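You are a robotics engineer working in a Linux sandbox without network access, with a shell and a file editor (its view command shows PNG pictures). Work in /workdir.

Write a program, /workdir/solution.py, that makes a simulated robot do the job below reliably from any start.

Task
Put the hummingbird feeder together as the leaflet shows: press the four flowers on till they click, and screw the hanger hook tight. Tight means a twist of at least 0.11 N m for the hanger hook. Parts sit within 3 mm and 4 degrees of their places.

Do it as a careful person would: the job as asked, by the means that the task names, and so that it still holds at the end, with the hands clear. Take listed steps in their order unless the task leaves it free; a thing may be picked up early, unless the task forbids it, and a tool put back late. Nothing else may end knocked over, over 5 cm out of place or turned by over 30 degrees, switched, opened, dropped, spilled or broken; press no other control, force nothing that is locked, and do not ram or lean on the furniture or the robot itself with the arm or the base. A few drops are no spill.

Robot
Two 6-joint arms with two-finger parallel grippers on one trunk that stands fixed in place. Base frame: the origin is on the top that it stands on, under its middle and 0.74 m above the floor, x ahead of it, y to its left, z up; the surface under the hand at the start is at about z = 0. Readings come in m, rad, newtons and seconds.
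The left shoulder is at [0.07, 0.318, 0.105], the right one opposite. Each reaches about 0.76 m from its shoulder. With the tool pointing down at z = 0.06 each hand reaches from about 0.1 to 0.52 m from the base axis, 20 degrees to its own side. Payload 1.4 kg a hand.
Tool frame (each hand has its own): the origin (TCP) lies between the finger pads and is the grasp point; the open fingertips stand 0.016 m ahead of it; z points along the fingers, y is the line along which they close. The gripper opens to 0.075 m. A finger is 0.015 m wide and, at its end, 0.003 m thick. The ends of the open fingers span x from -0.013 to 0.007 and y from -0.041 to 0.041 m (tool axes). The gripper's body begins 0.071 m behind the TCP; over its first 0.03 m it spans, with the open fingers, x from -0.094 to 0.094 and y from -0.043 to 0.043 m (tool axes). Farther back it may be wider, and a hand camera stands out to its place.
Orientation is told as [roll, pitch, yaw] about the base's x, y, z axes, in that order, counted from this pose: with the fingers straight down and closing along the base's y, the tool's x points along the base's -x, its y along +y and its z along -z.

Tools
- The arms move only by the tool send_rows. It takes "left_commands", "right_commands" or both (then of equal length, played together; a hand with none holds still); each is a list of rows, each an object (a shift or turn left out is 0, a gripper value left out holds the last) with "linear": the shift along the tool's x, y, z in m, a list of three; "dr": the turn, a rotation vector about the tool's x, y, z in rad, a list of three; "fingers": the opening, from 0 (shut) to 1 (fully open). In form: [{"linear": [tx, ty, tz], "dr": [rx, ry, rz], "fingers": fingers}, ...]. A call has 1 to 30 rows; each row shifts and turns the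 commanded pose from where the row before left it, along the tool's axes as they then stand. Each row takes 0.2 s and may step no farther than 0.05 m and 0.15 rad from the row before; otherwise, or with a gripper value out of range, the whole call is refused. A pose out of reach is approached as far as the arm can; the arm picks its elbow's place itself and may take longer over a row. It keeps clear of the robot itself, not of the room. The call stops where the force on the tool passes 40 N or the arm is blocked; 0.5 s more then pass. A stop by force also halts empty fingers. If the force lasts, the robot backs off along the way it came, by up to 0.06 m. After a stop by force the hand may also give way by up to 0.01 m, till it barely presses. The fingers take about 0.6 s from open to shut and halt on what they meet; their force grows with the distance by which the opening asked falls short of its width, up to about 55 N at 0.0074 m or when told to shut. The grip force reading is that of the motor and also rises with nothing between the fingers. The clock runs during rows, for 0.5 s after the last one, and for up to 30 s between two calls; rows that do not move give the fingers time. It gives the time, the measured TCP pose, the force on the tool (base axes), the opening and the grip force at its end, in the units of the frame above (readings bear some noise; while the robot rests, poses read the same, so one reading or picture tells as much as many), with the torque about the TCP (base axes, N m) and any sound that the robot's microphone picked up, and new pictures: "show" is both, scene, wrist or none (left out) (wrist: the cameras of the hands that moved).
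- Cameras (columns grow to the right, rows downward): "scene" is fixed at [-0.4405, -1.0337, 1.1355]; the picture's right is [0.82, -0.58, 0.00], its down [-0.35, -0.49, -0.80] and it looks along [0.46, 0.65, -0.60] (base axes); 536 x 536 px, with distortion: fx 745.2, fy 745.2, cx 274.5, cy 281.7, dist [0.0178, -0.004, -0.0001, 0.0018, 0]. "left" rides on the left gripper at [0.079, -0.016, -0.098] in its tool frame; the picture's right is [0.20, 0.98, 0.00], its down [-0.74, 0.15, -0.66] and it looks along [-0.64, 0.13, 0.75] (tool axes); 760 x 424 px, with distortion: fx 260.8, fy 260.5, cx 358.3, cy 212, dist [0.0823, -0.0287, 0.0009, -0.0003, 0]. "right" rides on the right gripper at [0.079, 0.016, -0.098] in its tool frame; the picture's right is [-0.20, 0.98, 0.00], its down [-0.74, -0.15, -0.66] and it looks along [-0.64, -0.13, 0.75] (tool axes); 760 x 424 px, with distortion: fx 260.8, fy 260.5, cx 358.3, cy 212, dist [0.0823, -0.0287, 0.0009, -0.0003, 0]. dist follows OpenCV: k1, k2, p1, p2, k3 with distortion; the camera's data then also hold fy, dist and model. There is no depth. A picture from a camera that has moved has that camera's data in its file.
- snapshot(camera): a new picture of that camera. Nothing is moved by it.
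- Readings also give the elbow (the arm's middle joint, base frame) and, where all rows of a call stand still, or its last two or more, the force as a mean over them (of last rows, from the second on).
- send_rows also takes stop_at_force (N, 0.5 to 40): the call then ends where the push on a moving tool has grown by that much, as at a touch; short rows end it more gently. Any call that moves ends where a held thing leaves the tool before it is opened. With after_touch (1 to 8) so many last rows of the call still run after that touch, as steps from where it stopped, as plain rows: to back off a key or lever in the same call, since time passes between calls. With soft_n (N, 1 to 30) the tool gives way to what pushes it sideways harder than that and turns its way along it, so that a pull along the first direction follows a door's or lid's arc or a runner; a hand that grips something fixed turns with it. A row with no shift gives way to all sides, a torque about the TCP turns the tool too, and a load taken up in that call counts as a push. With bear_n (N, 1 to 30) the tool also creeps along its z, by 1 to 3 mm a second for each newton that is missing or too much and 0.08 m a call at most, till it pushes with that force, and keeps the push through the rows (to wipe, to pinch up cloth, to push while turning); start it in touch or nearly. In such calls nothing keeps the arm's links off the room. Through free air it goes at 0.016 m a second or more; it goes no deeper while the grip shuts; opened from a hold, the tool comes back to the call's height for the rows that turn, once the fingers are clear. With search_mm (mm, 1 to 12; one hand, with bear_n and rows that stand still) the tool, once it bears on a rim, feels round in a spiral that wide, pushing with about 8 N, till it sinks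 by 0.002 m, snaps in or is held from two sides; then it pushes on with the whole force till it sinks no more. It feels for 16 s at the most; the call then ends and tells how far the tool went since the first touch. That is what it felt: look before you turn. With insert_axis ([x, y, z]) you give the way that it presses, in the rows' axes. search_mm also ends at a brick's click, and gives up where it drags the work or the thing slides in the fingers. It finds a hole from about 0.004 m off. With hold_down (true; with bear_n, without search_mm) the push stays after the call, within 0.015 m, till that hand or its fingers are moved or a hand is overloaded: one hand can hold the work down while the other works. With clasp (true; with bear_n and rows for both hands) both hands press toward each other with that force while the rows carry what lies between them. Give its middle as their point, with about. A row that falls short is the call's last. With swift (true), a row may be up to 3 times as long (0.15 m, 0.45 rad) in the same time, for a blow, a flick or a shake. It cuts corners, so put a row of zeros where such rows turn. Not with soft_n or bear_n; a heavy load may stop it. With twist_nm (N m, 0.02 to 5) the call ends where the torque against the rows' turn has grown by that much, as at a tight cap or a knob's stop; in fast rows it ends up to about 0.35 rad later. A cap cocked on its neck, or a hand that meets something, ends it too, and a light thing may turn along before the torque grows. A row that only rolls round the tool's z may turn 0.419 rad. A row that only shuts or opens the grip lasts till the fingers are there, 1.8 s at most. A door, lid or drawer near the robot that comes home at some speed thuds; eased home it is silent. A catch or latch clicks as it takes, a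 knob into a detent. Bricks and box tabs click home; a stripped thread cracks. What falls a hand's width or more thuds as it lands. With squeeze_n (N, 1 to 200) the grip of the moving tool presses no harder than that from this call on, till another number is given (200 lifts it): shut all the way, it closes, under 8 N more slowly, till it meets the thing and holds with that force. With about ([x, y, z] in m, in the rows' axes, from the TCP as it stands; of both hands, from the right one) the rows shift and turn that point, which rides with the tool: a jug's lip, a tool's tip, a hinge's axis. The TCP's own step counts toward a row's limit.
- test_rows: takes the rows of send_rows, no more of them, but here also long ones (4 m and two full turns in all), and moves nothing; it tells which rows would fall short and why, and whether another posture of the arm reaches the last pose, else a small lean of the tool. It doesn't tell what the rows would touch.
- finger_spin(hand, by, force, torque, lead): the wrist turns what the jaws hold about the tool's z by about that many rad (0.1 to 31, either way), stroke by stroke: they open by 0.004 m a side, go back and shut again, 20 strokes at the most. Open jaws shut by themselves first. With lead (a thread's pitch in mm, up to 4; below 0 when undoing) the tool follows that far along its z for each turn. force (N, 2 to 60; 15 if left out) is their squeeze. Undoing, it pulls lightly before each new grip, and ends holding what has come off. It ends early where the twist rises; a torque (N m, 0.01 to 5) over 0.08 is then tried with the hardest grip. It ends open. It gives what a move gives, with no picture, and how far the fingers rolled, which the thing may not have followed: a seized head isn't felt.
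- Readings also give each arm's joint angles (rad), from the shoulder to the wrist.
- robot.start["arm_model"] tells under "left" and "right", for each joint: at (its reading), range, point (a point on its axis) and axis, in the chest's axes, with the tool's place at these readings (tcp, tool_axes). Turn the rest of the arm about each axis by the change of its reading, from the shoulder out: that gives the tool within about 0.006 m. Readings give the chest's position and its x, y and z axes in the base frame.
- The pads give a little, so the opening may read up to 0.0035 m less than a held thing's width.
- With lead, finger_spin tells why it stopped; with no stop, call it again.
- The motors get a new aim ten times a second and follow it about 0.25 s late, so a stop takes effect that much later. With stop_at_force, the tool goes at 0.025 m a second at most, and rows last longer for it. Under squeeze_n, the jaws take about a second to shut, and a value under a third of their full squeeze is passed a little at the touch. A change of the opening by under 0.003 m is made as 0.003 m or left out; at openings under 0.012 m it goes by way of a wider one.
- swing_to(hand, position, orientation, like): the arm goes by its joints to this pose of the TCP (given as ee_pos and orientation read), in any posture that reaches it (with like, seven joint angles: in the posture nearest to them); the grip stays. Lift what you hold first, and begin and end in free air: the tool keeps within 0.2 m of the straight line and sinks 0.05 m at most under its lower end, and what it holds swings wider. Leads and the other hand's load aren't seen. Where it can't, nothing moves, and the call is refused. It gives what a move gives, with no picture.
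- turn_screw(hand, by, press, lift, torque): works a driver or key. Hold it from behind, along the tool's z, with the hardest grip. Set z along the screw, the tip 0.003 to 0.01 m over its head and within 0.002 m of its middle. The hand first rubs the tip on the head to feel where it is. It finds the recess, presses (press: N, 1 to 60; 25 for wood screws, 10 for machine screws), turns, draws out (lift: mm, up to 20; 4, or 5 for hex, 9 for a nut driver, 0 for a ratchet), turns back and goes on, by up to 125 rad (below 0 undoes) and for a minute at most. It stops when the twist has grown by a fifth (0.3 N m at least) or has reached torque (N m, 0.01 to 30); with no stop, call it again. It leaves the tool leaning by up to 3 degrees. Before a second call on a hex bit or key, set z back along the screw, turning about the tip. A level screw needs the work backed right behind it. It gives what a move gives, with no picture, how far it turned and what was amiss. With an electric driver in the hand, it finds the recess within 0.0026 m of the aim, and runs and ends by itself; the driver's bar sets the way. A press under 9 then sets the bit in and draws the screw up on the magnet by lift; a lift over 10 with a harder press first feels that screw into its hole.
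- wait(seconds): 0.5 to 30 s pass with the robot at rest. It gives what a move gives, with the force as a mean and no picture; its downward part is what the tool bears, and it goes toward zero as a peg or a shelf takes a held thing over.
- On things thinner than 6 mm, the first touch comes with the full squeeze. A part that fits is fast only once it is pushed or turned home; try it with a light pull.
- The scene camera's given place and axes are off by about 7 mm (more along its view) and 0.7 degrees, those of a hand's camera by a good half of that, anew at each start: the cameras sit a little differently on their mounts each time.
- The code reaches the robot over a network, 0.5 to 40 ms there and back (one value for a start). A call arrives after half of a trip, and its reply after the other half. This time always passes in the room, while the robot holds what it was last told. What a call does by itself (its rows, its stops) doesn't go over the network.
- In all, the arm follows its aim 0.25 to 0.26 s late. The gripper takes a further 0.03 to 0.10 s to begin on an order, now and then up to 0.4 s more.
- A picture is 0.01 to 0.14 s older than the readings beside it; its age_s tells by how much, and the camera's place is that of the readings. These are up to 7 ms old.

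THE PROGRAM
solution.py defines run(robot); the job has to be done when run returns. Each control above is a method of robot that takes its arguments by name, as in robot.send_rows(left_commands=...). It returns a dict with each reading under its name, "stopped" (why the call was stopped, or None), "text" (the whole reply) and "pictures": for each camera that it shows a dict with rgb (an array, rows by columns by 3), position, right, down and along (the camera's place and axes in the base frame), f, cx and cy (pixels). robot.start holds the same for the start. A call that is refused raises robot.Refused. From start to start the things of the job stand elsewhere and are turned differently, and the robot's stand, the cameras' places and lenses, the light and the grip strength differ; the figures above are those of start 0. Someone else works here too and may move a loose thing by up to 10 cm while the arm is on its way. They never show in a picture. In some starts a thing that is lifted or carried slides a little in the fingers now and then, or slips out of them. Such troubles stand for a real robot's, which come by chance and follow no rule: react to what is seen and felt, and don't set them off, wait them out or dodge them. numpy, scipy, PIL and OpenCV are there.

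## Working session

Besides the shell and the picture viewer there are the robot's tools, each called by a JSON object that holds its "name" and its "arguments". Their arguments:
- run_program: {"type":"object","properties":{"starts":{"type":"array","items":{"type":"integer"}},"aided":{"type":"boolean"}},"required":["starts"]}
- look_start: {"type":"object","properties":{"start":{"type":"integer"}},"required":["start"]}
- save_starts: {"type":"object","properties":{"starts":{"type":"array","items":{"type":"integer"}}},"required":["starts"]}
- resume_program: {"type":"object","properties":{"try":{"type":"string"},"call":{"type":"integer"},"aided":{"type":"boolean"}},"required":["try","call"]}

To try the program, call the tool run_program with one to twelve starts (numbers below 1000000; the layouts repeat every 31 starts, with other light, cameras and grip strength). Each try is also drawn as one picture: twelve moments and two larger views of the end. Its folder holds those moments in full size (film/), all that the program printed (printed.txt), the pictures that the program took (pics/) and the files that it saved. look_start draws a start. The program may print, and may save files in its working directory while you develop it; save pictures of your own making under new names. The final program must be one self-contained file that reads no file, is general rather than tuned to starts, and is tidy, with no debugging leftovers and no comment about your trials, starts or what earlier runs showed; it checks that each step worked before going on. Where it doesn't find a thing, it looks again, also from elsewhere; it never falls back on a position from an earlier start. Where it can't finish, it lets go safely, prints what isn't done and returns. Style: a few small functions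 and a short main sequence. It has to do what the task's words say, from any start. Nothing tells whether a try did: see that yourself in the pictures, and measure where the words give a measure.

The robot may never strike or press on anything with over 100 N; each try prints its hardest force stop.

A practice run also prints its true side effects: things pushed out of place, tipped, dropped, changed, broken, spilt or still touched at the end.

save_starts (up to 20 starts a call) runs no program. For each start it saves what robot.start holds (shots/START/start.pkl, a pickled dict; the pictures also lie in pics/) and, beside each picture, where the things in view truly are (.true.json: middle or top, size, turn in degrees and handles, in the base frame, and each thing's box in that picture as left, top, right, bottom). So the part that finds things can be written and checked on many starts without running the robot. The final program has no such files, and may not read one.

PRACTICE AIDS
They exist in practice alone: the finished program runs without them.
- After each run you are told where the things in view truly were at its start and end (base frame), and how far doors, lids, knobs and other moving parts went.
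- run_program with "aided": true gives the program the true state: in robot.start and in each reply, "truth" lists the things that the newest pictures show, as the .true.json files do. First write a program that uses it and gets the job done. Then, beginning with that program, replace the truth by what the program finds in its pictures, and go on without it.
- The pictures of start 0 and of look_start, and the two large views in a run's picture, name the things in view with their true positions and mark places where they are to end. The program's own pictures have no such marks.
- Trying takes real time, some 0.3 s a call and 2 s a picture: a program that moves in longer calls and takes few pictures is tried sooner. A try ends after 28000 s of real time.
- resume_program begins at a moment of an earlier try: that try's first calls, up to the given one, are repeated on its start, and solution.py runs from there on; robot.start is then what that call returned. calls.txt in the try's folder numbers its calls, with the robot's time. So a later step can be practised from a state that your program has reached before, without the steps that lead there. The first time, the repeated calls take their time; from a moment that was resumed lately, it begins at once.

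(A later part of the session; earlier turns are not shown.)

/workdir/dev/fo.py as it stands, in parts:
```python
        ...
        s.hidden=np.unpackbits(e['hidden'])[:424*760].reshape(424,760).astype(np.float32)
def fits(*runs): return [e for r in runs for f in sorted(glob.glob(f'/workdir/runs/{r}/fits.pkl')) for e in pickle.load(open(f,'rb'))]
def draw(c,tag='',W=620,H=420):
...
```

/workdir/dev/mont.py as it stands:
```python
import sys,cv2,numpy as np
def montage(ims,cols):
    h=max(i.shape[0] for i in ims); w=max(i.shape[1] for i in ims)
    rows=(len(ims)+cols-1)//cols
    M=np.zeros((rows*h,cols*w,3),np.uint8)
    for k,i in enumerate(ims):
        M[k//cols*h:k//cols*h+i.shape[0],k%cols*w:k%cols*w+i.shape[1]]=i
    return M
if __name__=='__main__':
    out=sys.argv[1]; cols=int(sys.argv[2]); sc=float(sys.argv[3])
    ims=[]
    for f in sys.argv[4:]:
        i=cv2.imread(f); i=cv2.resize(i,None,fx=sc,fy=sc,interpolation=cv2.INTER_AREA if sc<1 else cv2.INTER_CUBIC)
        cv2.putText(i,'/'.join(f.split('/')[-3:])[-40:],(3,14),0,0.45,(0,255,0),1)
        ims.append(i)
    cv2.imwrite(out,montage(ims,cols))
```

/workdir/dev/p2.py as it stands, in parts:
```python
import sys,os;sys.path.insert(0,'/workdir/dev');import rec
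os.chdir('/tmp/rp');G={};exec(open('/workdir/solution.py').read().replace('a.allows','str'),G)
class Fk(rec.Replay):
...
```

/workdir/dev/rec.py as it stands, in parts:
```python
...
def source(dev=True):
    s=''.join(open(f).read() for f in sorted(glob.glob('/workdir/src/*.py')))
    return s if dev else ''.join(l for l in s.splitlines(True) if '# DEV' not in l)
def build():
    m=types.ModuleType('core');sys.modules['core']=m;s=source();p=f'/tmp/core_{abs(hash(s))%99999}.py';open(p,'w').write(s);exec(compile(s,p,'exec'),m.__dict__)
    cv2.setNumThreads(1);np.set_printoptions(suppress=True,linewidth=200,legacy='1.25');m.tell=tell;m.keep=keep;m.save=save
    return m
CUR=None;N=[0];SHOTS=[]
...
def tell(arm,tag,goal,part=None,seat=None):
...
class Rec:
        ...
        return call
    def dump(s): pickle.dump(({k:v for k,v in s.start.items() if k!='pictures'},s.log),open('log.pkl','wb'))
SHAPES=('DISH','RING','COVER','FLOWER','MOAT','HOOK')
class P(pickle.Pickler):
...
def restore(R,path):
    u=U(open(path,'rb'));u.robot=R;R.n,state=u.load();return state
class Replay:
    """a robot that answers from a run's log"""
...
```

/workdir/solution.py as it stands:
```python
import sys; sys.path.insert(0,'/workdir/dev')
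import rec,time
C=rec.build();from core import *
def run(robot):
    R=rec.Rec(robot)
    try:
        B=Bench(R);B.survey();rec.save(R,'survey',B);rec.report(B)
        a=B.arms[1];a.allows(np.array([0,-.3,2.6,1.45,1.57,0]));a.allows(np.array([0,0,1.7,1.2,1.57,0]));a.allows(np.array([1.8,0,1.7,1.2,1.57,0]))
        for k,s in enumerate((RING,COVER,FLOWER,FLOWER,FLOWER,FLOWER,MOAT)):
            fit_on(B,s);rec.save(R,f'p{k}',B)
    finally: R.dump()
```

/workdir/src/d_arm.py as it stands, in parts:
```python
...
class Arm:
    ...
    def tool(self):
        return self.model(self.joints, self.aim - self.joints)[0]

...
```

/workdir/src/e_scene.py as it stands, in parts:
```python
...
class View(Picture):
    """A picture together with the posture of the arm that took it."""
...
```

{"name": "run_program", "arguments": {"starts": [1,22,5,14], "aided": true}}

```text
start 1: the program crashed; ended at 484 s after 340 calls; force stops 0; side effects: hf flower0 is still touched; picture: runs/010_start1/film.png
truly, at the start (base frame, m): nectar dish middle [0.197, -0.005, 0.048], turned -108.0 degrees; perch ring middle [0.371, 0.234, 0.006], turned -89.0 degrees; feeder cover middle [0.465, -0.269, 0.015], turned 109.0 degrees; ant moat middle [0.209, 0.234, 0.013], turned -78.0 degrees; feeder flower middle [0.224, -0.136, 0.008], turned 11.0 degrees; feeder flower middle [0.276, -0.308, 0.008], turned 105.0 degrees; feeder flower middle [0.33, -0.02, 0.008], turned 179.0 degrees; feeder flower middle [0.446, -0.069, 0.008], turned 11.0 degrees; hanger hook middle [0.222, 0.371, 0.011], turned -17.0 degrees; hook block middle [0.395, 0.415, 0.01], turned -90.0 degrees; feeder leaflet middle [0.594, 0.099, 0.133], turned -88.0 degrees; yellow plant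 label middle [0.441, 0.6, 0.03], turned -90.0 degrees; purple pot middle [0.352, 0.612, 0.037], turned -90.0 degrees; blue pot middle [0.265, 0.612, 0.037], turned -90.0 degrees; pink plant label middle [0.439, 0.64, 0.03], turned -90.0 degrees; label stand middle [0.44, 0.66, 0.011], turned -90.0 degrees
truly, at the end (base frame, m): nectar dish middle [0.198, -0.005, 0.048], turned -108.0 degrees; perch ring middle [0.197, -0.004, 0.024], turned -132.0 degrees; feeder cover middle [0.198, -0.004, 0.05], turned -147.0 degrees; ant moat middle [0.209, 0.234, 0.013], turned -78.0 degrees; feeder flower middle [0.187, -0.049, 0.111], turned -21.0 degrees; feeder flower middle [0.276, -0.308, 0.008], turned 105.0 degrees; feeder flower middle [0.208, 0.043, 0.054], turned 87.0 degrees; feeder flower middle [0.446, -0.069, 0.008], turned 11.0 degrees; hanger hook middle [0.222, 0.371, 0.011], turned -17.0 degrees; hook block middle [0.395, 0.415, 0.01], turned -90.0 degrees; feeder leaflet middle [0.594, 0.099, 0.133], turned -88.0 degrees; blue pot middle [0.265, 0.612, 0.037], turned -90.0 degrees; purple pot middle [0.352, 0.612, 0.037], turned -90.0 degrees
5] t0
  [290 419s] down 7 e[-0.5 -1.8  4. ] 0.3d f[-1 -1  9] w28.6 | true z 53 tilt 1 off [0 3] dish [0.197, -0.005] t0
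  [291 420s] down -4 e[-1.2 -1.7 14.1] 0.6d f[ 2  1 18] w28.6 | true z 53 tilt 1 off [0 3] dish [0.197, -0.005] t0
   vantage [ 0.   -0.06  0.  ] -0.81
   held 0.95 [-0.4  0.1  0.7  0.5 13.7 -2. ]
   spot feeder 0.83 [1.1 0.2 0.3]
   held 0.94 [ -0.2  -0.2   0.1  -3.8 -12.1 -15.5]
   spot feeder 0.89 [-0.5 -0.4 -0.4]
  [305 438s] over e[ 0.8 -0.2  0. ] 0.7d f[-2  1 -3] w28.6 | true z 60 tilt 2 off [4 3] dish [0.197, -0.005] t0
  [306 439s] down 7 e[ 0.1 -2.   3.8] 0.3d f[3 4 5] w28.6 | true z 53 tilt 1 off [4 2] dish [0.197, -0.005] t0
  [307 441s] down -4 e[ 0.  -2.1 13.5] 0.3d f[ 2 -1 17] w28.6 | true z 53 tilt 1 off [4 2] dish [0.197, -0.005] t0
   vantage [ 0.   -0.06  0.  ] -0.81
   held 0.97 [-0.5  0.1  0.8  1.  12.7  9.1]
   spot feeder 0.8 [1.6 1.6 0.5]
   held 0.96 [  1.1   0.1  -1.5 -10.2  -3.1 -34.6]
   spot feeder 0.88 [-1.9 -1.4 -0.4]
  [321 458s] over e[ 0.7 -0.2  0. ] 0.2d f[-1  0 -4] w28.6 | true z 60 tilt 1 off [0 6] dish [0.197, -0.005] t0
  [322 460s] down 7 e[0.3 0.2 4.1] 0.3d f[ 1 -1  9] w28.6 | true z 53 tilt 1 off [1 6] dish [0.197, -0.005] t0
  [323 461s] down -4 e[-0.1  0.3 14.3] 0.6d f[ 1  2 18] w28.6 | true z 53 tilt 1 off [1 6] dish [0.197, -0.005] t0
   vantage [ 0.   -0.06  0.  ] -0.82
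   held 0.97 [   -0.1     0.      0.4  -208.6    -7.8 -1185.2]
   spot feeder 0.82 [0.8 0.6 0.4]
   held 0.97 [  0.2  -0.1  -0.5  -9.3  -2.2 -32.3]
   spot feeder 0.88 [-0.8 -0.6 -0.6]
  [337 478s] over e[-0.3 -0.4 -0.7] 0.4d f[-3 -6 -3] w28.6 | true z 59 tilt 1 off [0 2] dish [0.197, -0.005] t0
  [338 479s] down 7 e[-0.5  0.   4.6] 0.8d f[ 3  2 10] w28.6 | true z 53 tilt 1 off [1 2] dish [0.197, -0.005] t0
  [339 481s] down -4 e[-0.4 -0.7 14.1] 0.7d f[ 0  1 18] w28.6 | true z 53 tilt 0 off [1 2] dish [0.198, -0.005] t0
Traceback (most recent call last):
  File "solution.py", line 10, in run
    fit_on(B,s);rec.save(R,f'p{k}',B)
    ~~~~~~^^^^^
  File "/tmp/core_45418.py", line 1089, in fit_on
    arm, seat = offer(bench, part)
                ~~~~~^^^^^^^^^^^^^
  File "/tmp/core_45418.py", line 1065, in offer
    raise Trouble(f'the {part.shape.name} does not go on')
core.Trouble: the feeder flower does not go on

start 22: the program crashed; ended at 243 s after 160 calls; force stops 0; side effects: hf flower3 is still touched; picture: runs/010_start22/film.png
truly, at the start (base frame, m): nectar dish middle [0.365, 0.145, 0.048], turned 175.0 degrees; perch ring middle [0.224, 0.385, 0.006], turned 87.0 degrees; feeder cover middle [0.408, -0.159, 0.015], turned -41.0 degrees; ant moat middle [0.415, 0.394, 0.013], turned -25.0 degrees; feeder flower middle [0.264, -0.137, 0.008], turned -132.0 degrees; feeder flower middle [0.132, 0.112, 0.008], turned 96.0 degrees; feeder flower middle [0.297, -0.004, 0.008], turned 39.0 degrees; hanger hook middle [0.524, 0.512, 0.009], turned 97.0 degrees; feeder leaflet middle [0.597, 0.211, 0.133], turned -93.0 degrees; hook block middle [0.435, 0.532, 0.01], turned -79.0 degrees; yellow plant label middle [0.441, 0.7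, 0.03], turned -90.0 degrees; purple pot middle [0.352, 0.712, 0.037], turned -90.0 degrees
truly, at the end (base frame, m): nectar dish middle [0.38, 0.135, 0.048], turned 175.0 degrees; perch ring middle [0.38, 0.135, 0.024], turned -54.0 degrees; feeder cover middle [0.381, 0.135, 0.05], turned 7.0 degrees; ant moat middle [0.415, 0.394, 0.013], turned -25.0 degrees; feeder flower middle [0.264, -0.137, 0.008], turned -132.0 degrees; feeder flower middle [0.132, 0.112, 0.008], turned 96.0 degrees; feeder flower middle [0.368, 0.22, 0.116], turned 56.0 degrees; hanger hook middle [0.524, 0.512, 0.009], turned 97.0 degrees; feeder leaflet middle [0.597, 0.211, 0.133], turned -93.0 degrees; hook block middle [0.435, 0.532, 0.01], turned -79.0 degrees
   vantage [ 0.04 -0.12  0.  ] -0.5
   held 0.7 [-1.3  0.7 -1.1 -3.9 -7.5 -6.6]
   spot feeder 0.93 [ 1.3 -1.6  0.6]
   held 0.84 [ 0.1 -0.2  0.1  6.7  2.8  8.9]
   spot feeder 0.85 [-0.7  2.2 -1.1]
  [134 205s] over e[ 0.4  0.6 -0.1] 0.6d f[ 5 -2  1] w32.6 | true z 106 tilt 0 off [1 0] dish [0.378, 0.14] t0
  [135 207s] down 60 e[-3.1  0.3 -5.6] 1.2d f[0 2 2] w32.6 | true z 88 tilt 1 off [-2  1] dish [0.378, 0.14] t0
  [136 208s] down 49 e[-2.2  1.2 -2.5] 1.0d f[ 4 -4  1] w32.6 | true z 81 tilt 1 off [-1  1] dish [0.378, 0.14] t0
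  [137 210s] down 39 e[-2.1  0.4 -0.3] 0.8d f[ 4 -4  2] w32.6 | true z 73 tilt 1 off [-1  0] dish [0.378, 0.14] t0
  [138 211s] down 28 e[-2.8  0.3 -1.8] 0.5d f[ 0 -1  2] w32.6 | true z 61 tilt 1 off [-1  0] dish [0.378, 0.14] t0
  [139 213s] down 17 e[-1.9  1.2 -3.8] 0.9d f[-1  0  2] w32.6 | true z 47 tilt 1 off [0 1] dish [0.378, 0.14] t0
  [140 214s] down 7 e[-1.6  1.7 -3.2] 1.0d f[-1 -1  3] w32.6 | true z 37 tilt 1 off [0 1] dish [0.378, 0.14] t0
  [141 216s] down -4 e[-0.3  0.2  3.4] 0.4d f[-1  0  7] w32.4 | true z 35 tilt 0 off [1 0] dish [0.379, 0.14] t0
   placed 0.49 [ 2.9 -4.5 -0. ] tilt [ 0.8 -0. ]
   spot feeder 0.85 [-1.2  0.  -0.5]
  [146 221s] done e[0. 0. 0.] 0.0d f[ 0 -1 -4] w74.4 | true z 35 tilt 0 off [1 0] dish [0.38, 0.135] t0
== checkpoint p1 call 146 t 221 cpu 20 real 300
 take feeder flower left cost 0.19 pitch 10 [0.9  0.46 1.65 0.84 1.53 0.06]
   vantage [0. 0. 0.] -0.97
   spot feeder flower 0.94 [ 1.4 -1.4  1.7]
  [156 235s] shut e[-0.6 -0.1 -1.6] 0.1d f[ 5 -5  1] w28.3 
   vantage [0.   0.06 0.  ] -0.8
   held 0.36 [  3.   -1.1  -3.7   3.4 -27.6  33.5]
Traceback (most recent call last):
  File "solution.py", line 10, in run
    fit_on(B,s);rec.save(R,f'p{k}',B)
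    ~~~~~~^^^^^
  File "/tmp/core_72285.py", line 1089, in fit_on
    arm, seat = offer(bench, part)
                ~~~~~^^^^^^^^^^^^^
  File "/tmp/core_72285.py", line 1053, in offer
    look(bench, arm, feeder, goal(clear), part)
    ~~~~^^^^^^^^^^^^^^^^^^^^^^^^^^^^^^^^^^^^^^^
  File "/tmp/core_72285.py", line 967, in look
    check_hold(arm, load, view)
    ~~~~~~~~~~^^^^^^^^^^^^^^^^^
  File "/tmp/core_72285.py", line 956, in check_hold
    raise Trouble(f'the {part.shape.name} slipped')
core.Trouble: the feeder flower slipped

start 5: the program crashed; ended at 131 s after 76 calls; force stops 0; side effects: none; picture: runs/010_start5/film.png
truly, at the start (base frame, m): nectar dish middle [0.352, 0.097, 0.048], turned -4.0 degrees; perch ring middle [0.298, 0.348, 0.006], turned 100.0 degrees; feeder cover middle [0.481, -0.132, 0.015], turned -131.0 degrees; ant moat middle [0.462, 0.427, 0.013], turned 5.0 degrees; feeder flower middle [0.171, 0.064, 0.008], turned -36.0 degrees; feeder flower middle [0.195, 0.187, 0.008], turned -39.0 degrees; feeder flower middle [0.237, -0.152, 0.008], turned -178.0 degrees; feeder flower middle [0.335, -0.16, 0.008], turned -100.0 degrees; hanger hook middle [0.403, 0.594, 0.009], turned -110.0 degrees; feeder leaflet middle [0.609, 0.304, 0.133], turned -88.0 degrees; hook block middle [0.395, 0.515, 0.01], turned -90.0 degrees; yellow plant label middle [0.441, 0.7, 0.03], turned -90.0 degrees; purple pot middle [0.352, 0.712, 0.037], turned -90.0 degrees
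truly, at the end (base frame, m): nectar dish middle [0.352, 0.097, 0.048], turned -4.0 degrees; perch ring middle [0.348, 0.236, 0.028], turned 81.0 degrees; feeder cover middle [0.481, -0.132, 0.015], turned -131.0 degrees; ant moat middle [0.462, 0.427, 0.013], turned 5.0 degrees; feeder flower middle [0.171, 0.064, 0.008], turned -36.0 degrees; feeder flower middle [0.195, 0.187, 0.008], turned -39.0 degrees; feeder flower middle [0.237, -0.152, 0.008], turned -178.0 degrees; feeder flower middle [0.335, -0.16, 0.008], turned -100.0 degrees; hanger hook middle [0.403, 0.594, 0.009], turned -110.0 degrees; feeder leaflet middle [0.609, 0.304, 0.133], turned -88.0 degrees; hook block middle [0.395, 0.515, 0.01], turned -90.0 degrees
chi 1.36 18.7 [('dish', 2.6), ('ring', 2.8), ('over', 5.9), ('ower', 6.2), ('ower', 5.2), ('ower', 3.3), ('ower', 3.2), ('moat', 2.8), ('hook', 0.3)]
== checkpoint survey call 62 t 98 cpu 17 real 141
 dish [-4. 14.];  ring [-15.   8.]; cover [-3. 22.]; lower [-8.  7.]; lower [-4.  6.]; lower [ 9. 10.]; lower [ 7. 15.];  moat [-23.  12.];  hook [-24.  13.]; 
   test: right hand would fall short: row 5, 6, 7 (row 5: the arm would meet the robot's body; short by 0.029 m and 0.105 rad; no clear posture reaches the last pose from here)
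   test: every row is in reach
   test: right hand would fall short: row 7 (row 7: the arm would meet the robot's body; short by 0.047 m and 0.157 rad; no clear posture reaches the last pose from here)
 take perch ring left cost 0.24 pitch 0 [0.19 0.04 2.22 0.85 1.53 0.  ]
   vantage [0. 0. 0.] -0.78
   spot perch ring 0.93 [-1.  -0.9  0.6]
  [73 125s] shut e[ 0.3 -0.3 -1.5] 0.2d f[5 1 1] w4.4 
   vantage [ 0.04 -0.06  0.  ] -0.82
[]
Traceback (most recent call last):
  File "solution.py", line 10, in run
    fit_on(B,s);rec.save(R,f'p{k}',B)
    ~~~~~~^^^^^
  File "/tmp/core_71071.py", line 1089, in fit_on
    arm, seat = offer(bench, part)
                ~~~~~^^^^^^^^^^^^^
  File "/tmp/core_71071.py", line 1053, in offer
    look(bench, arm, feeder, goal(clear), part)
    ~~~~^^^^^^^^^^^^^^^^^^^^^^^^^^^^^^^^^^^^^^^
  File "/tmp/core_71071.py", line 964, in look
    arm.travel(joints, opening=None if load else .075)
    ~~~~~~~~~~^^^^^^^^^^^^^^^^^^^^^^^^^^^^^^^^^^^^^^^^
  File "/tmp/core_71071.py", line 507, in travel
    self.follow([*path[self.margin(path) > .02], joints], **options)
    ~~~~~~~~~~~^^^^^^^^^^^^^^^^^^^^^^^^^^^^^^^^^^^^^^^^^^^^^^^^^^^^^
  File "/tmp/core_71071.py", line 475, in follow
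    return self.send(aims, **options)
           ~~~~~~~~~^^^^^^^^^^^^^^^^^
  File "/tmp/core_71071.py", line 456, in send
    raise Trouble(f'the {self.hand} arm was stopped: {reason}')
core.Trouble: the left arm was stopped: stopped in row 12 (left hand): the held thing left the tool; the commanded pose is now the measured one

start 14: the program crashed; ended at 296 s after 204 calls; force stops 0; side effects: none; picture: runs/010_start14/film.png
truly, at the start (base frame, m): nectar dish middle [0.381, 0.235, 0.048], turned 32.0 degrees; perch ring middle [0.361, 0.466, 0.006], turned -91.0 degrees; feeder cover middle [0.483, -0.032, 0.015], turned 7.0 degrees; ant moat middle [0.272, 0.676, 0.013], turned -145.0 degrees; feeder flower middle [0.309, 0.081, 0.008], turned -1.0 degrees; feeder flower middle [0.155, -0.161, 0.008], turned 15.0 degrees; feeder flower middle [0.135, 0.17, 0.008], turned -179.0 degrees; feeder flower middle [0.217, 0.265, 0.008], turned 2.0 degrees; hanger hook middle [0.181, 0.588, 0.009], turned 88.0 degrees; feeder leaflet middle [0.613, 0.316, 0.133], turned -89.0 degrees; hook block middle [0.395, 0.615, 0.01], turned -90.0 degrees
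truly, at the end (base frame, m): nectar dish middle [0.391, 0.136, 0.048], turned 28.0 degrees; perch ring middle [0.391, 0.137, 0.024], turned -149.0 degrees; feeder cover middle [0.39, 0.137, 0.05], turned -51.0 degrees; ant moat middle [0.272, 0.676, 0.013], turned -145.0 degrees; feeder flower middle [0.309, 0.081, 0.008], turned -1.0 degrees; feeder flower middle [0.155, -0.161, 0.008], turned 15.0 degrees; feeder flower middle [0.135, 0.17, 0.008], turned -179.0 degrees; feeder flower middle [0.217, 0.265, 0.008], turned 2.0 degrees; hanger hook middle [0.181, 0.588, 0.009], turned 88.0 degrees; feeder leaflet middle [0.613, 0.316, 0.133], turned -89.0 degrees
[ 0.1 -0.  -0.1 -2.2  1.2 -0.8]
   spot feeder 0.68 [-0.4 -0.5  0.3]
   held 0.93 [ 0.   0.  -0.2 -1.7  2.   0.1]
   spot feeder 0.96 [ 0.6  0.8 -0.3]
  [183 265s] over e[ 0.6  0.6 -1.1] 0.4d f[ 8 -2  2] w32.9 | true z 105 tilt 0 off [1 1] dish [0.391, 0.136] t0
  [184 266s] down 60 e[-0.3  0.9 -1.7] 0.6d f[ 7 -2  2] w32.9 | true z 93 tilt 0 off [0 1] dish [0.391, 0.136] t0
  [185 268s] down 49 e[-1.2  1.  -2.3] 0.7d f[ 6 -2  2] w32.9 | true z 82 tilt 0 off [0 1] dish [0.391, 0.136] t0
  [186 270s] down 39 e[-1.2  0.5 -3.4] 0.5d f[ 7 -2  2] w32.9 | true z 70 tilt 1 off [0 1] dish [0.391, 0.136] t0
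  [187 271s] down 28 e[-1.   0.7 -1. ] 0.5d f[ 7 -2  2] w32.9 | true z 62 tilt 0 off [0 1] dish [0.391, 0.136] t0
  [188 272s] down 17 e[-0.7  0.1  1.5] 0.3d f[0 0 2] w32.9 | true z 53 tilt 0 off [1 1] dish [0.391, 0.136] t0
  [189 274s] down 7 e[-1.9  0.3 -2.7] 0.4d f[ 0 -1  2] w32.9 | true z 39 tilt 0 off [0 1] dish [0.391, 0.136] t0
  [190 275s] down -4 e[-2.1  0.8  3. ] 0.4d f[ 1 -2  8] w32.9 | true z 35 tilt 0 off [-1  1] dish [0.391, 0.136] t0
   placed 0.5 [1.1 0.7 1.3] tilt [-1.3  2.6]
   spot feeder 0.93 [-0.4  0.6 -0.1]
  [195 281s] done e[0. 0. 0.] 0.0d f[ 0 -1  0] w75.0 | true z 35 tilt 0 off [-1  1] dish [0.391, 0.136] t0
== checkpoint p1 call 195 t 281 cpu 21 real 393
 take feeder flower left cost 1.49 pitch 0 [ 0.87  0.3   1.89  0.93  1.6  -1.5 ]
   vantage [0. 0. 0.] -0.94
   spot feeder flower 0.1 [0.8 3.8 5.5]
   spot feeder flower 0.1 [-0.3  2.9  7.1]
   spot feeder flower 0.0 [2.6 0.9 1.4]
Traceback (most recent call last):
  File "solution.py", line 10, in run
    fit_on(B,s);rec.save(R,f'p{k}',B)
    ~~~~~~^^^^^
  File "/tmp/core_4625.py", line 1089, in fit_on
    arm, seat = offer(bench, part)
                ~~~~~^^^^^^^^^^^^^
  File "/tmp/core_4625.py", line 1045, in offer
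    plan = take(bench, part, lambda: bench.plan(
  File "/tmp/core_4625.py", line 982, in take
    look(bench, arm, part, raised(plan.grasp, HOVER))
    ~~~~^^^^^^^^^^^^^^^^^^^^^^^^^^^^^^^^^^^^^^^^^^^^^
  File "/tmp/core_4625.py", line 970, in look
    raise Trouble(f'the {part.shape.name} is not where it was')
core.Trouble: the feeder flower is not where it was
```

```bash
cd /workdir; sed -n '/checkpoint p1/,/\[291/p' runs/010_start1/printed.txt | cut -c1-150 | head -60; echo; sed -n '7,30p' runs/010_start22/printed.txt | cut -c1-150; ls runs/010_start1/*.jpg | tr '\n' ' ' | sed 's/runs.010_start1.//g'
```

```text
== checkpoint p1 call 210 t 302 cpu 22 real 426
 take feeder flower left cost 0.34 pitch 10 [0.87 0.59 1.44 0.93 1.67 0.58]
   vantage [0. 0. 0.] -0.96
   spot feeder flower 0.82 [-1.8  0.5  1. ]
  [225 324s] shut e[-1.2  0.7 -1.1] 0.3d f[ 6 -6  0] w28.6 
   vantage [0.   0.06 0.  ] -0.75
   held 0.64 [  2.2  -0.   -0.9  43.1 -17.8  60. ]
   spot feeder 0.84 [-0.4 -1.5  0.1]
   held 0.85 [ -3.2   0.6   4.    2.1   8.5 -15.6]
   spot feeder 0.81 [-1.   1.4 -0.8]
  [240 346s] over e[0.2 3.1 0.2] 0.6d f[-3  5 -3] w28.6 | true z 65 tilt 2 off [-1  5] dish [0.197, -0.005] t0
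  [241 348s] down 7 e[ 0.2 -0.4  0.1] 0.4d f[0 0 3] w28.6 | true z 54 tilt 2 off [-1  1] dish [0.197, -0.005] t0
  [242 349s] down -4 e[ 0.5 -0.1  3. ] 0.6d f[ 2 -1  6] w28.6 | true z 47 tilt 2 off [0 1] dish [0.197, -0.005] t0
  [243 351s] press 7 e[-0.5 -1.1 -0.5] 0.3d f[ 1 -2  9] w28.6 | true z 47 tilt 2 off [0 1] dish [0.197, -0.005] t0
  [244 352s] press 12 e[-1.2 -0.3 -1.3] 0.3d f[-2  1 13] w28.6 | true z 46 tilt 2 off [0 1] dish [0.197, -0.005] t0
  [245 354s] press 16 e[-1.1 -0.1 -2.2] 0.5d f[ 0 -2 19] w28.6 | true z 46 tilt 2 off [-1  0] dish [0.197, -0.005] t0 heard: snap
   placed 0.84 [1.2 2.  3.3] tilt [0.5 1.9]
   spot feeder 0.75 [ 0.8 -0.1  0.1]
  [251 361s] done e[0. 0. 0.] 0.0d f[ 0 -1 -3] w75.0 | true z 46 tilt 0 off [0 1] dish [0.197, -0.005] t0
== checkpoint p2 call 251 t 361 cpu 23 real 498
 take feeder flower right cost 0.25 pitch 10 [ 0.8  -0.09  2.31  0.83  1.4  -0.95]
   vantage [0. 0. 0.] -0.96
   spot feeder flower 0.97 [-1.2 -4.3  5.3]
  [259 379s] shut e[0.5 0.4 1.4] 0.9d f[4 3 0] w28.6 
   vantage [ 0.   -0.06  0.  ] -0.82
   held 0.97 [ 0.3  0.2  0.2  3.  -1.3 10.7]
   spot feeder 0.81 [-1.1  1.7 -0.2]
   held 0.94 [  0.1  -0.1  -0.2  -6.2 -14.3 -11.9]
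   spot feeder 0.9 [-0.6 -1.1 -0.2]
  [274 398s] over e[0.3 0.2 0.4] 0.5d f[-1  0 -3] w28.6 | true z 60 tilt 2 off [1 5] dish [0.197, -0.005] t0
  [275 400s] down 7 e[-0.4 -1.6  4.2] 0.3d f[2 5 4] w28.6 | true z 53 tilt 1 off [1 4] dish [0.197, -0.005] t0
  [276 401s] down -4 e[-1.3 -1.3 13.9] 0.1d f[ 2  1 17] w28.6 | true z 53 tilt 1 off [1 4] dish [0.197, -0.005] t0
   vantage [ 0.   -0.06  0.  ] -0.81
   held 0.89 [ 0.1  0.2 -0.  -2.6 22.8 -7.7]
   spot feeder 0.81 [0.2 1.6 0.1]
   held 0.97 [  0.3  -0.2  -0.5   9.5 -23.8  19.4]
   spot feeder 0.88 [-0.9 -1.7  0. ]
  [289 418s] over e[-0.2 -0.1 -0. ] 0.3d f[-1  2 -4] w28.6 | true z 60 tilt 1 off [1 4] dish [0.197, -0.005] t0
  [290 419s] down 7 e[-0.5 -1.8  4. ] 0.3d f[-1 -1  9] w28.6 | true z 53 tilt 1 off [0 3] dish [0.197, -0.005] t0
  [291 420s] down -4 e[-1.2 -1.7 14.1] 0.6d f[ 2  1 18] w28.6 | true z 53 tilt 1 off [0 3] dish [0.197, -0.005] t0

 take perch ring left cost 0.27 pitch 0 [-0.32  0.11  2.14  0.88  1.52  0.76]
   vantage [0. 0. 0.] -0.84
   spot perch ring 0.91 [1.3 0.6 0.1]
  [78 131s] shut e[-0.4 -0.4 -0.7] 0.4d f[0 1 5] w4.3 
   vantage [ 0.04 -0.06  0.  ] -0.78
   held 0.83 [  1.   -0.1   0.    1.9  -3.8 -10.4]
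   spot nectar dish 0.85 [ 2.2 -0.3 -0.4]
   held 0.86 [ 0.1 -0.  -0.1  1.7 -0.4  0.2]
   spot nectar dish 0.63 [10.  -5.2  0.3]
  [94 156s] over e[ 0.3  1.1 -0.3] 0.5d f[-3  2 -2] w4.3 | true z 48 tilt 0 off [2 1] dish [0.378, 0.14] t0
  [95 157s] down 20 e[-1.1 -0.2 -1.5] 0.6d f[0 0 3] w4.3 | true z 33 tilt 1 off [1 0] dish [0.378, 0.14] t0
  [96 159s] down 8 e[-1.2  1.  -2.5] 0.3d f[ 0 -2  2] w4.3 | true z 22 tilt 0 off [1 0] dish [0.378, 0.14] t0
  [97 160s] down -4 e[-0.8  0.6  5. ] 0.3d f[ 0 -1  8] w4.3 | true z 18 tilt 1 off [1 0] dish [0.378, 0.14] t0
   placed 0.83 [-0.3  1.4  1.1] tilt [0.1 0.2]
   spot feeder 0.86 [ 0.  -0.   0.9]
  [102 165s] done e[0. 0. 0.] 0.0d f[ 0 -1 -3] w74.6 | true z 18 tilt 0 off [1 0] dish [0.378, 0.14] t0
== checkpoint p0 call 102 t 165 cpu 19 real 216
 take feeder cover left cost 0.81 pitch 30 [0.92 0.89 0.93 0.76 1.58 0.07]
   vantage [0.04 0.   0.  ] -0.9
   spot feeder cover 0.95 [ 0.1 -5.4 -0.7]
  [120 188s] shut e[ 0.7  0.4 -1.4] 0.5d f[ 3 -3  1] w32.6 
   vantage [ 0.04 -0.12  0.  ] -0.5
   held 0.7 [-1.3  0.7 -1.1 -3.9 -7.5 -6.6]
   spot feeder 0.93 [ 1.3 -1.6  0.6]
fit001_spot88.jpg fit002_held97.jpg fit003_spot90.jpg fit004_held90.jpg fit005_spot96.jpg fit006_placed.jpg fit007_spot84.jpg fit008_spot97.jpg fit009_held93.jpg fit010_spot80.jpg fit011_held93.jpg fit012_spot93.jpg fit013_held93.jpg fit014_spot82.jpg fit015_held93.jpg fit016_spot94.jpg fit017_held91.jpg fit018_spot76.jpg fit019_held93.jpg fit020_spot93.jpg fit021_held92.jpg fit022_spot72.jpg fit023_held93.jpg fit024_spot94.jpg fit025_held91.jpg fit026_spot73.jpg fit027_held92.jpg fit028_spot95.jpg fit029_placed.jpg fit030_spot86.jpg fit031_spot82.jpg fit032_held64.jpg fit033_spot84.jpg fit034_held85.jpg fit035_spot81.jpg fit036_placed.jpg fit037_spot75.jpg fit038_spot97.jpg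 fit039_held97.jpg fit040_spot81.jpg fit041_held94.jpg fit042_spot90.jpg fit043_held89.jpg fit044_spot81.jpg fit045_held97.jpg fit046_spot88.jpg fit047_held95.jpg fit048_spot83.jpg fit049_held94.jpg fit050_spot89.jpg fit051_held97.jpg fit052_spot80.jpg fit053_held96.jpg fit054_spot88.jpg fit055_held97.jpg fit056_spot82.jpg fit057_held97.jpg fit058_spot88.jpg 
```

```bash
cd /workdir; head -42 runs/010_start14/printed.txt | cut -c1-140 | grep -v test:
```

```text
chi 1.33 14.4 [('dish', 2.8), ('ring', 2.9), ('over', 5.4), ('ower', 5.3), ('ower', 4.6), ('ower', 4.4), ('ower', 3.2), ('moat', 0.6), ('hoo
== checkpoint survey call 67 t 102 cpu 17 real 142
 dish [-10.  -3.];  ring [-9. -5.]; cover [-9. -3.]; lower [-11.  -1.]; lower [-9. -2.]; lower [-9. -3.]; lower [-8. -2.];  moat [-6. -3.]; 
 take perch ring left cost 0.26 pitch 10 [-0.22  0.32  1.88  0.76  1.62  0.13]
   vantage [0.04 0.   0.04] -0.79
   spot perch ring 0.96 [2.5 0.1 3.6]
  [77 128s] shut e[-0.3  0.4 -0.6] 0.4d f[-1  1  4] w4.0 
   vantage [0. 0. 0.] -0.73
   held 0.85 [  2.7   0.3   0.4 -10.   -0.  -23.2]
   spot nectar dish 0.0 [ 9.8 -5.6  1.4]
   held 0.88 [-0.   0.  -0.1  0.  -1.3  0.4]
   spot nectar dish 0.0 [ 2.2  1.3 -0.3]
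   held 0.87 [-0.  -0.   0.  -0.5 -0.4  0.9]
   spot nectar dish 0.86 [-2.7  1.5 -1.4]
  [93 152s] over e[-0.1 -0.4 -0.3] 0.2d f[ 7 -5  0] w4.0 | true z 48 tilt 1 off [ 1 -1] dish [0.391, 0.136] t0
  [94 153s] down 20 e[-0.3  0.7 -0.9] 0.2d f[-1  0  3] w4.0 | true z 36 tilt 0 off [1 0] dish [0.391, 0.136] t0
  [95 154s] down 8 e[-0.9  0.3 -1.5] 0.6d f[0 0 4] w4.0 | true z 24 tilt 0 off [1 0] dish [0.391, 0.136] t0
  [96 156s] down -4 e[-1.3  0.6  3.7] 0.5d f[ 0 -2  7] w4.0 | true z 17 tilt 1 off [0 1] dish [0.391, 0.136] t0
   placed 0.8 [-0.9  1.1  0.3] tilt [0.3 0.4]
   spot feeder 0.83 [-0.1 -0.2 -0.1]
  [102 162s] done e[0. 0. 0.] 0.0d f[ 0 -2 -4] w75.0 | true z 18 tilt 0 off [0 1] dish [0.391, 0.136] t0
== checkpoint p0 call 102 t 162 cpu 19 real 220
 take feeder cover left cost 0.72 pitch 20 [0.69 0.96 0.76 1.05 1.65 0.14]
   vantage [0.04 0.   0.  ] -0.87
   spot feeder cover 0.95 [ 0.3  0.  -3.7]
  [119 184s] shut e[-1.4  0.2  0.6] 0.5d f[ 11 -10   2] w32.9 
   vantage [ 0.   -0.12  0.  ] -0.42
   held 0.9 [-1.4 -0.7 -0.9 -1.8 -1.  -8.1]
   spot feeder 0.47 [-2.5  0.5 -0. ]
   held 0.92 [ 0.  -0.  -0.1 -2.2  0.5 -2. ]
   spot feeder 0.66 [-1.   0.6  0.3]
   held 0.93 [ 0.  -0.  -0.2 -2.3  1.3  0.8]
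   spot feeder 0.94 [ 0.  -0.4  0.3]
  [137 209s] over e[-1.1  0.3 -2. ] 0.4d f[-1  2 -5] w32.9 | true z 104 tilt 0 off [-3  0] dish [0.391, 0.136] t0
  [138 210s] down 60 e[-0.6  0.7  1. ] 0.6d f[ 6 -2  2] w32.9 | true z 96 tilt 1 off [-2  0] dish [0.391, 0.136] t0
  [139 212s] down 49 e[-3.5 -0.1  3.4] 0.4d f[ 8 -2  6] w32.9 | true z 88 tilt 0 off [-4  1] dish [0.391, 0.136] t0
  [140 213s] down 39 e[-2.9  1.2 13.5] 0.5d f[ 2 -1 14] w32.9 | true z 88 tilt 0 off [-4  1] dish [0.391, 0.136] t0
   vantage [ 0.   -0.12  0.  ] -0.44
   held 0.91 [-0.   0.1  0.2  4.2 -1.3  1. ]
```

```bash
cd /workdir; sed -n '/checkpoint p0/,/checkpoint p1/p' runs/010_start1/printed.txt | cut -c1-120 | grep -v vantage | head -34; d=runs/010_start1; python dev/mont.py dev/a.png 4 1 $d/fit039* $d/fit040* $d/fit041* $d/fit042* $d/fit032* $d/fit034* $d/fit011* $d/fit012* $(ls runs/010_start22/fit*held36*) $(ls runs/010_start22/fit*spot63*) $(ls runs/010_start14/fit*spot47*) $(ls runs/010_start14/fit*spot10* | head -1)
```

```text
== checkpoint p0 call 108 t 169 cpu 19 real 221
 take feeder cover right cost 0.33 pitch 10 [0.06 0.52 1.53 0.92 1.56 0.12]
   spot feeder cover 0.97 [4.4 1.  1.1]
  [117 184s] shut e[0.1 0.3 0.3] 0.5d f[-2 -1  4] w32.9 
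   held 0.93 [ -0.3   0.4   1.6 -12.6  -2.5 -61. ]
   spot feeder 0.8 [-2.2  1.4  1.6]
   held 0.93 [ 0.  -0.   0.1 -1.4  0.7 -1.2]
   spot feeder 0.93 [-0.3  0.8  1.5]
  [132 205s] over e[-0.5  0.2 -0.1] 0.1d f[-3 -5 -5] w32.8 | true z 106 tilt 1 off [0 2] dish [0.197, -0.005] t0
  [133 206s] down 60 e[0.9 0.3 0.2] 0.2d f[-2  1  2] w32.8 | true z 95 tilt 1 off [1 3] dish [0.197, -0.005] t0
  [134 208s] down 49 e[ 0.4  0.  -1.9] 0.0d f[1 2 3] w32.8 | true z 82 tilt 1 off [1 3] dish [0.197, -0.005] t0
  [135 209s] down 39 e[-0.   0.   7.3] 0.6d f[3 4 9] w32.8 | true z 81 tilt 1 off [1 3] dish [0.197, -0.005] t0
   held 0.93 [ 0.   0.  -0.1  1.2  0.3 -1.3]
   spot feeder 0.82 [ 0.3 -0.4 -0.9]
   held 0.93 [-0.  -0.1  0.2 -2.   0.6 -0.7]
   spot feeder 0.94 [-0.6 -0.4  1. ]
  [149 226s] over e[ 0.2 -0.1  0.2] 0.8d f[-1  0 -5] w32.8 | true z 106 tilt 1 off [1 1] dish [0.197, -0.005] t0
  [150 228s] down 60 e[ 0.2  1.  -1.6] 0.2d f[-1  0  2] w32.8 | true z 93 tilt 1 off [1 3] dish [0.197, -0.005] t0
  [151 229s] down 49 e[-0.2  1.1 -0.5] 0.3d f[0 4 2] w32.8 | true z 84 tilt 0 off [1 3] dish [0.197, -0.005] t0
  [152 230s] down 39 e[-0.1  0.8  7.2] 0.9d f[2 5 6] w32.8 | true z 81 tilt 1 off [1 3] dish [0.197, -0.005] t0
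   held 0.91 [ 0.   0.1 -0.2  1.9 -1.   0.5]
   spot feeder 0.76 [ 1.2  1.  -1.4]
   held 0.93 [ 0.  -0.1  0.1 -2.5 -0.6 -1.4]
   spot feeder 0.93 [-0.8 -0.4  1.9]
  [163 244s] over e[-0.1 -0.3 -0.3] 0.5d f[-5 -7 -6] w32.8 | true z 105 tilt 1 off [2 1] dish [0.197, -0.005] t0
  [164 246s] down 60 e[ 1.5 -0.3 -1.1] 0.4d f[2 5 3] w32.8 | true z 94 tilt 1 off [4 2] dish [0.197, -0.005] t0
  [165 247s] down 49 e[-0.2  0.1 -0.8] 0.5d f[3 4 1] w32.8 | true z 83 tilt 1 off [3 2] dish [0.197, -0.005] t0
  [166 248s] down 39 e[-0.2 -0.2  6.8] 0.7d f[3 6 7] w32.8 | true z 81 tilt 0 off [2 2] dish [0.198, -0.005] t0
   held 0.92 [  0.    0.1   0.1 -11.6   0.8 -73.4]
   spot feeder 0.72 [ 0.5  0.2 -1.2]
   held 0.93 [ 0.  -0.   0.  -2.3 -0.6 -1.1]
   spot feeder 0.94 [-1.7  0.9  0.7]
  [181 266s] over e[-0.5 -1.8 -2.7] 0.3d f[-1  1 -4] w32.3 | true z 103 tilt 1 off [-3  2] dish [0.198, -0.005] t0
  [182 267s] down 60 e[ 0.  -2.2 -2.2] 0.5d f[ 0 -1  1] w32.3 | true z 92 tilt 1 off [-3  3] dish [0.198, -0.005] t0
```

View /workdir/dev/a.png

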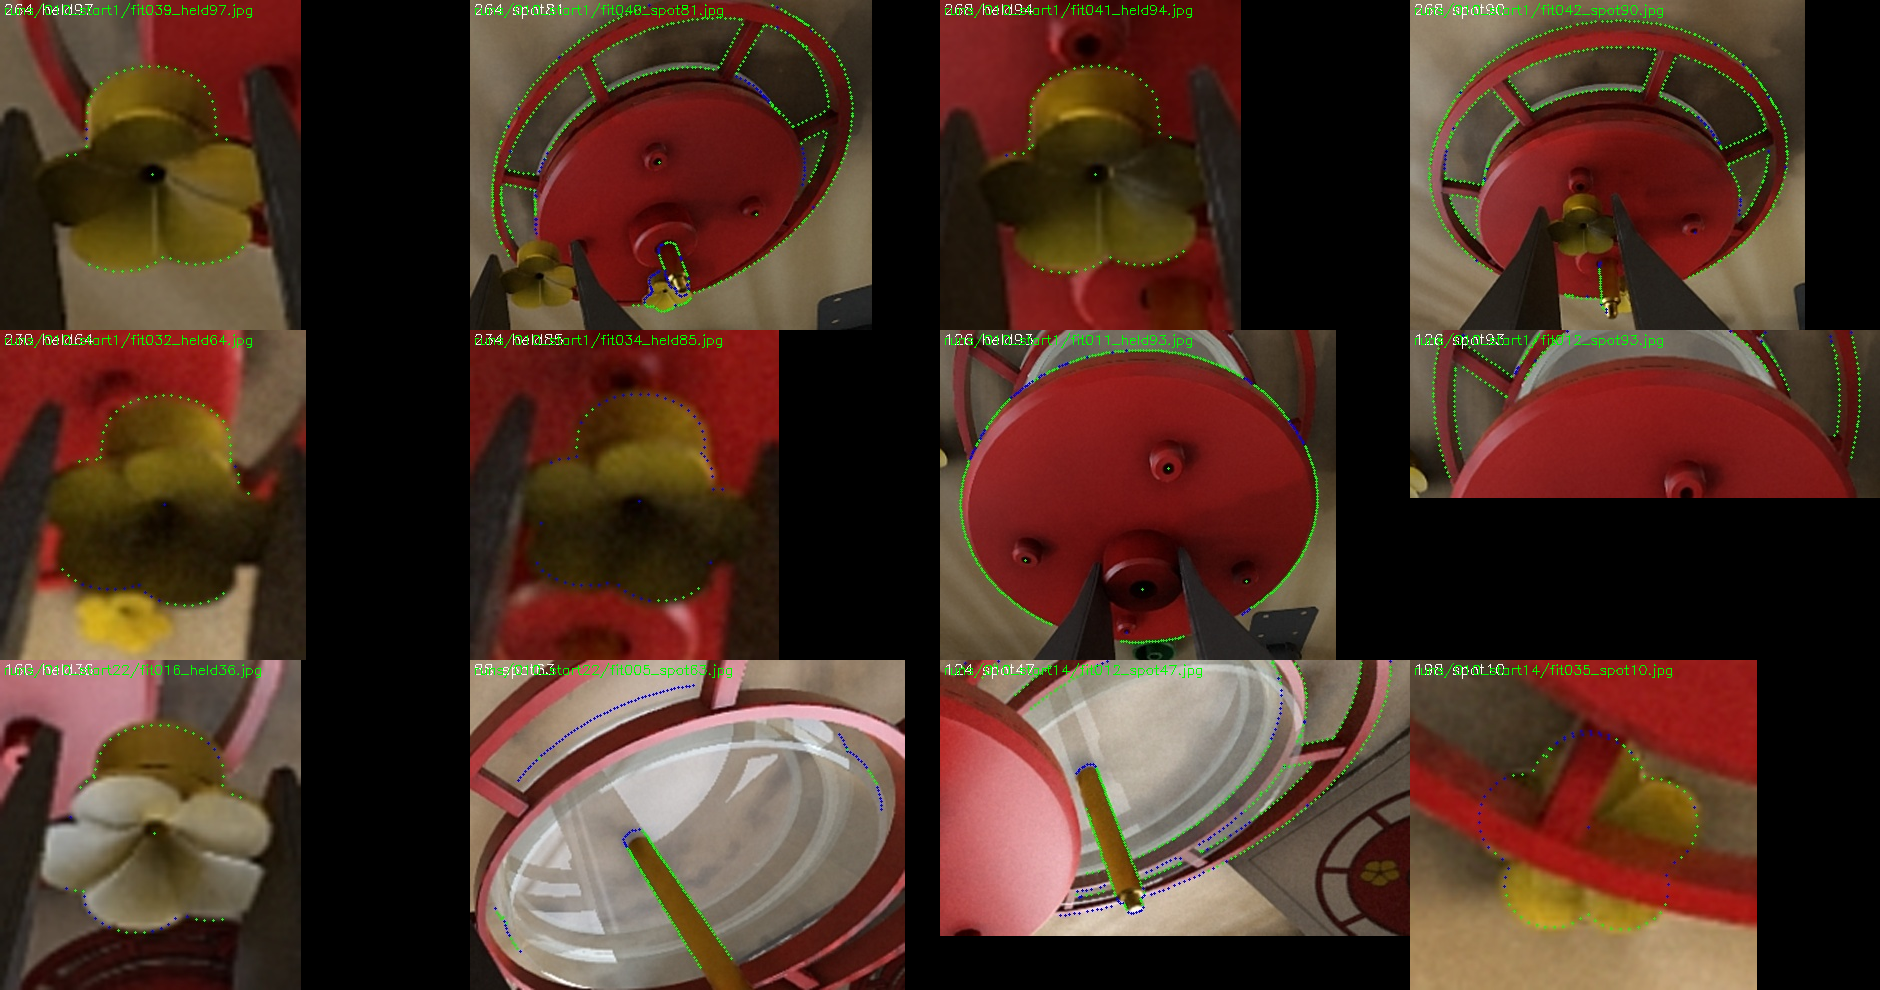

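```bash
cd /workdir; python - <<'E'
import sys;sys.path.insert(0,'dev');from ed import *;import rec
for s in (1,22,5,14): open(f'runs/010_start{s}/core.txt','w').write(rec.source())
sub('dev/rec.py',"def build():\n    m=types.ModuleType('core');sys.modules['core']=m;s=source();","SRC=None\ndef build():\n    global SRC\n    m=types.ModuleType('core');sys.modules['core']=m;s=SRC=SRC or source();")
sub('dev/rec.py',"    def dump(s): pickle","    def dump(s): open('core.txt','w').write(SRC);pickle")
E
cat > dev/at.py <<'E'
"""python dev/at.py RUN CALL...: pickles the program's Bench and innermost locals just before call CALL+1"""
import sys,os,io,contextlib;sys.path.insert(0,'/workdir/dev');import rec,pickle,numpy as np
run=os.path.abspath(sys.argv[1]);calls=[int(c) for c in sys.argv[2:]];os.makedirs('/tmp/rp',exist_ok=True);os.chdir('/tmp/rp')
rec.SRC=open(run+'/core.txt').read();G={};exec(open(run+'/solution.py').read().replace('rec.main(','rec.main(loud=1,job='),G);import core as C
L=[];old=C.View.locate
def loc(s,shape,guess,doubt,turns=None):
    r=old(s,shape,guess,doubt,turns);by=sys._getframe(1).f_code.co_name
    if by!='search': L.append(dict(n=rec.CUR.n,file=s.data['file'],by=by,name=shape.name,layers=shape.layers if shape.name=='feeder' else 0,holes=shape.holes,sign=shape.sign,eye=s.eye,guess=guess,doubt=doubt,turns=turns,hidden=np.packbits(s.hidden>0),q=r.quality,frame=r.frame,opening=s.opening,truth=rec.CUR.truth,mount=s.arm.mount))
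    return r
C.View.locate=loc
oldread=C.Arm.read
def read(s,reply):
    oldread(s,reply)
    if rec.CUR.n in calls:
        f=sys._getframe(1);loc={}
        while f:
            for k,v in f.f_locals.items():
                if isinstance(v,(C.Bench,C.Arm,C.Part,C.Plan,np.ndarray,float)): loc.setdefault(k,v)
            f=f.f_back
        rec.P(open(f'{run}/ck_{rec.CUR.n}.pkl','wb')).dump((rec.CUR.n,loc));print('saved',rec.CUR.n,list(loc),file=sys.stderr)
C.Arm.read=read
try:
    with contextlib.redirect_stdout(io.StringIO()): G['run'](rec.Replay(run))
except Exception as e: print(repr(e))
pickle.dump(L,open(run+'/fits.pkl','wb'))
E
python dev/at.py runs/010_start1 135 275 & python dev/at.py runs/010_start14 139; wait; python dev/at.py runs/010_start22
```

```text
Trouble('the feeder flower is not where it was')
Trouble('the feeder flower does not go on')
Trouble('the feeder flower slipped')saved 139 ['self', 'aim', 'path', 'pace', 'steps', 'motion', 'effort', 'marks', 'shares', 'lead', 'last', 'joints', 'goal', 'arm', 'tool', 'rise', 'part', 'seat', 'height', 'bench', 'near', 'nudge', 'clear', 'feeder', 'plan', 'B', 'a']
saved 135 ['self', 'aim', 'path', 'pace', 'steps', 'motion', 'effort', 'marks', 'shares', 'lead', 'last', 'joints', 'goal', 'arm', 'tool', 'rise', 'part', 'seat', 'height', 'bench', 'near', 'nudge', 'clear', 'feeder', 'plan', 'B', 'a']
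saved 275 ['self', 'aim', 'path', 'pace', 'steps', 'motion', 'effort', 'marks', 'shares', 'lead', 'last', 'joints', 'goal', 'arm', 'tool', 'rise', 'part', 'seat', 'height', 'bench', 'near', 'nudge', 'clear', 'feeder', 'plan', 'B', 'a']
```

```bash
cd /workdir; cat > solution.py <<'E'
import sys; sys.path.insert(0,'/workdir/dev')
import rec,time,os
C=rec.build();from core import *
def run(robot):
    R=rec.Rec(robot);t=robot.start['t'];n={400:275,209:135,212:139}[min((400,209,212),key=lambda x:abs(x-t))]
    L=rec.restore(R,f'/workdir/runs/010_start{14 if n==139 else 1}/ck_{n}.pkl');arm,part,seat,tool=L['arm'],L['part'],L['seat'],L['tool']
    r=R.send_rows(**{arm.hand+'_commands':[{}]*3},bear_n=6,search_mm=5,insert_axis=(arm.tool[:3,:3].T@-UP).tolist());arm.read(r);arm.aim=arm.joints;R.snapshot(camera=arm.hand)
    rec.tell(arm,'search',tool,part,seat);print(r['stopped'])
E
```

```text
(no output)
```

{"name": "resume_program", "arguments": {"try": "010_start1", "call": 275, "aided": true}}

```text
start 1: the program ran to its end; ended at 417 s after 2 calls; force stops 0; side effects: hf flower0 is still touched; picture: runs/011_start1/film.png
truly, at the start (base frame, m): nectar dish middle [0.197, -0.005, 0.048], turned -108.0 degrees; perch ring middle [0.371, 0.234, 0.006], turned -89.0 degrees; feeder cover middle [0.465, -0.269, 0.015], turned 109.0 degrees; ant moat middle [0.209, 0.234, 0.013], turned -78.0 degrees; feeder flower middle [0.224, -0.136, 0.008], turned 11.0 degrees; feeder flower middle [0.276, -0.308, 0.008], turned 105.0 degrees; feeder flower middle [0.33, -0.02, 0.008], turned 179.0 degrees; feeder flower middle [0.446, -0.069, 0.008], turned 11.0 degrees; hanger hook middle [0.222, 0.371, 0.011], turned -17.0 degrees; hook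 block middle [0.395, 0.415, 0.01], turned -90.0 degrees; feeder leaflet middle [0.594, 0.099, 0.133], turned -88.0 degrees; yellow plant label middle [0.441, 0.6, 0.03], turned -90.0 degrees; purple pot middle [0.352, 0.612, 0.037], turned -90.0 degrees; blue pot middle [0.265, 0.612, 0.037], turned -90.0 degrees; pink plant label middle [0.439, 0.64, 0.03], turned -90.0 degrees; label stand middle [0.44, 0.66, 0.011], turned -90.0 degrees
truly, at the end (base frame, m): nectar dish middle [0.198, -0.005, 0.048], turned -108.0 degrees; perch ring middle [0.198, -0.004, 0.024], turned -132.0 degrees; feeder cover middle [0.198, -0.004, 0.05], turned -147.0 degrees; ant moat middle [0.209, 0.234, 0.013], turned -78.0 degrees; feeder flower middle [0.188, -0.047, 0.062], turned -21.0 degrees; feeder flower middle [0.276, -0.308, 0.008], turned 105.0 degrees; feeder flower middle [0.208, 0.043, 0.054], turned 87.0 degrees; feeder flower middle [0.446, -0.069, 0.008], turned 11.0 degrees; hanger hook middle [0.222, 0.371, 0.011], turned -17.0 degrees; hook block middle [0.395, 0.415, 0.01], turned -90.0 degrees; feeder leaflet middle [0.594, 0.099, 0.133], turned -88.0 degrees; blue pot middle [0.265, 0.612, 0.037], turned -90.0 degrees; purple pot middle [0.352, 0.612, 0.037], turned -90.0 degrees; yellow plant label middle [0.441, 0.6, 0.03], turned -90.0 degrees
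  [277 417s] search e[-1.  -1.8 10.1] 4.9d f[3 3 8] w28.6 | true z 53 tilt 4 off [0 4] dish [0.198, -0.005] t0 the right tool went since the first touch: [-0.0001, 0.0001, -0.0001]
None
```

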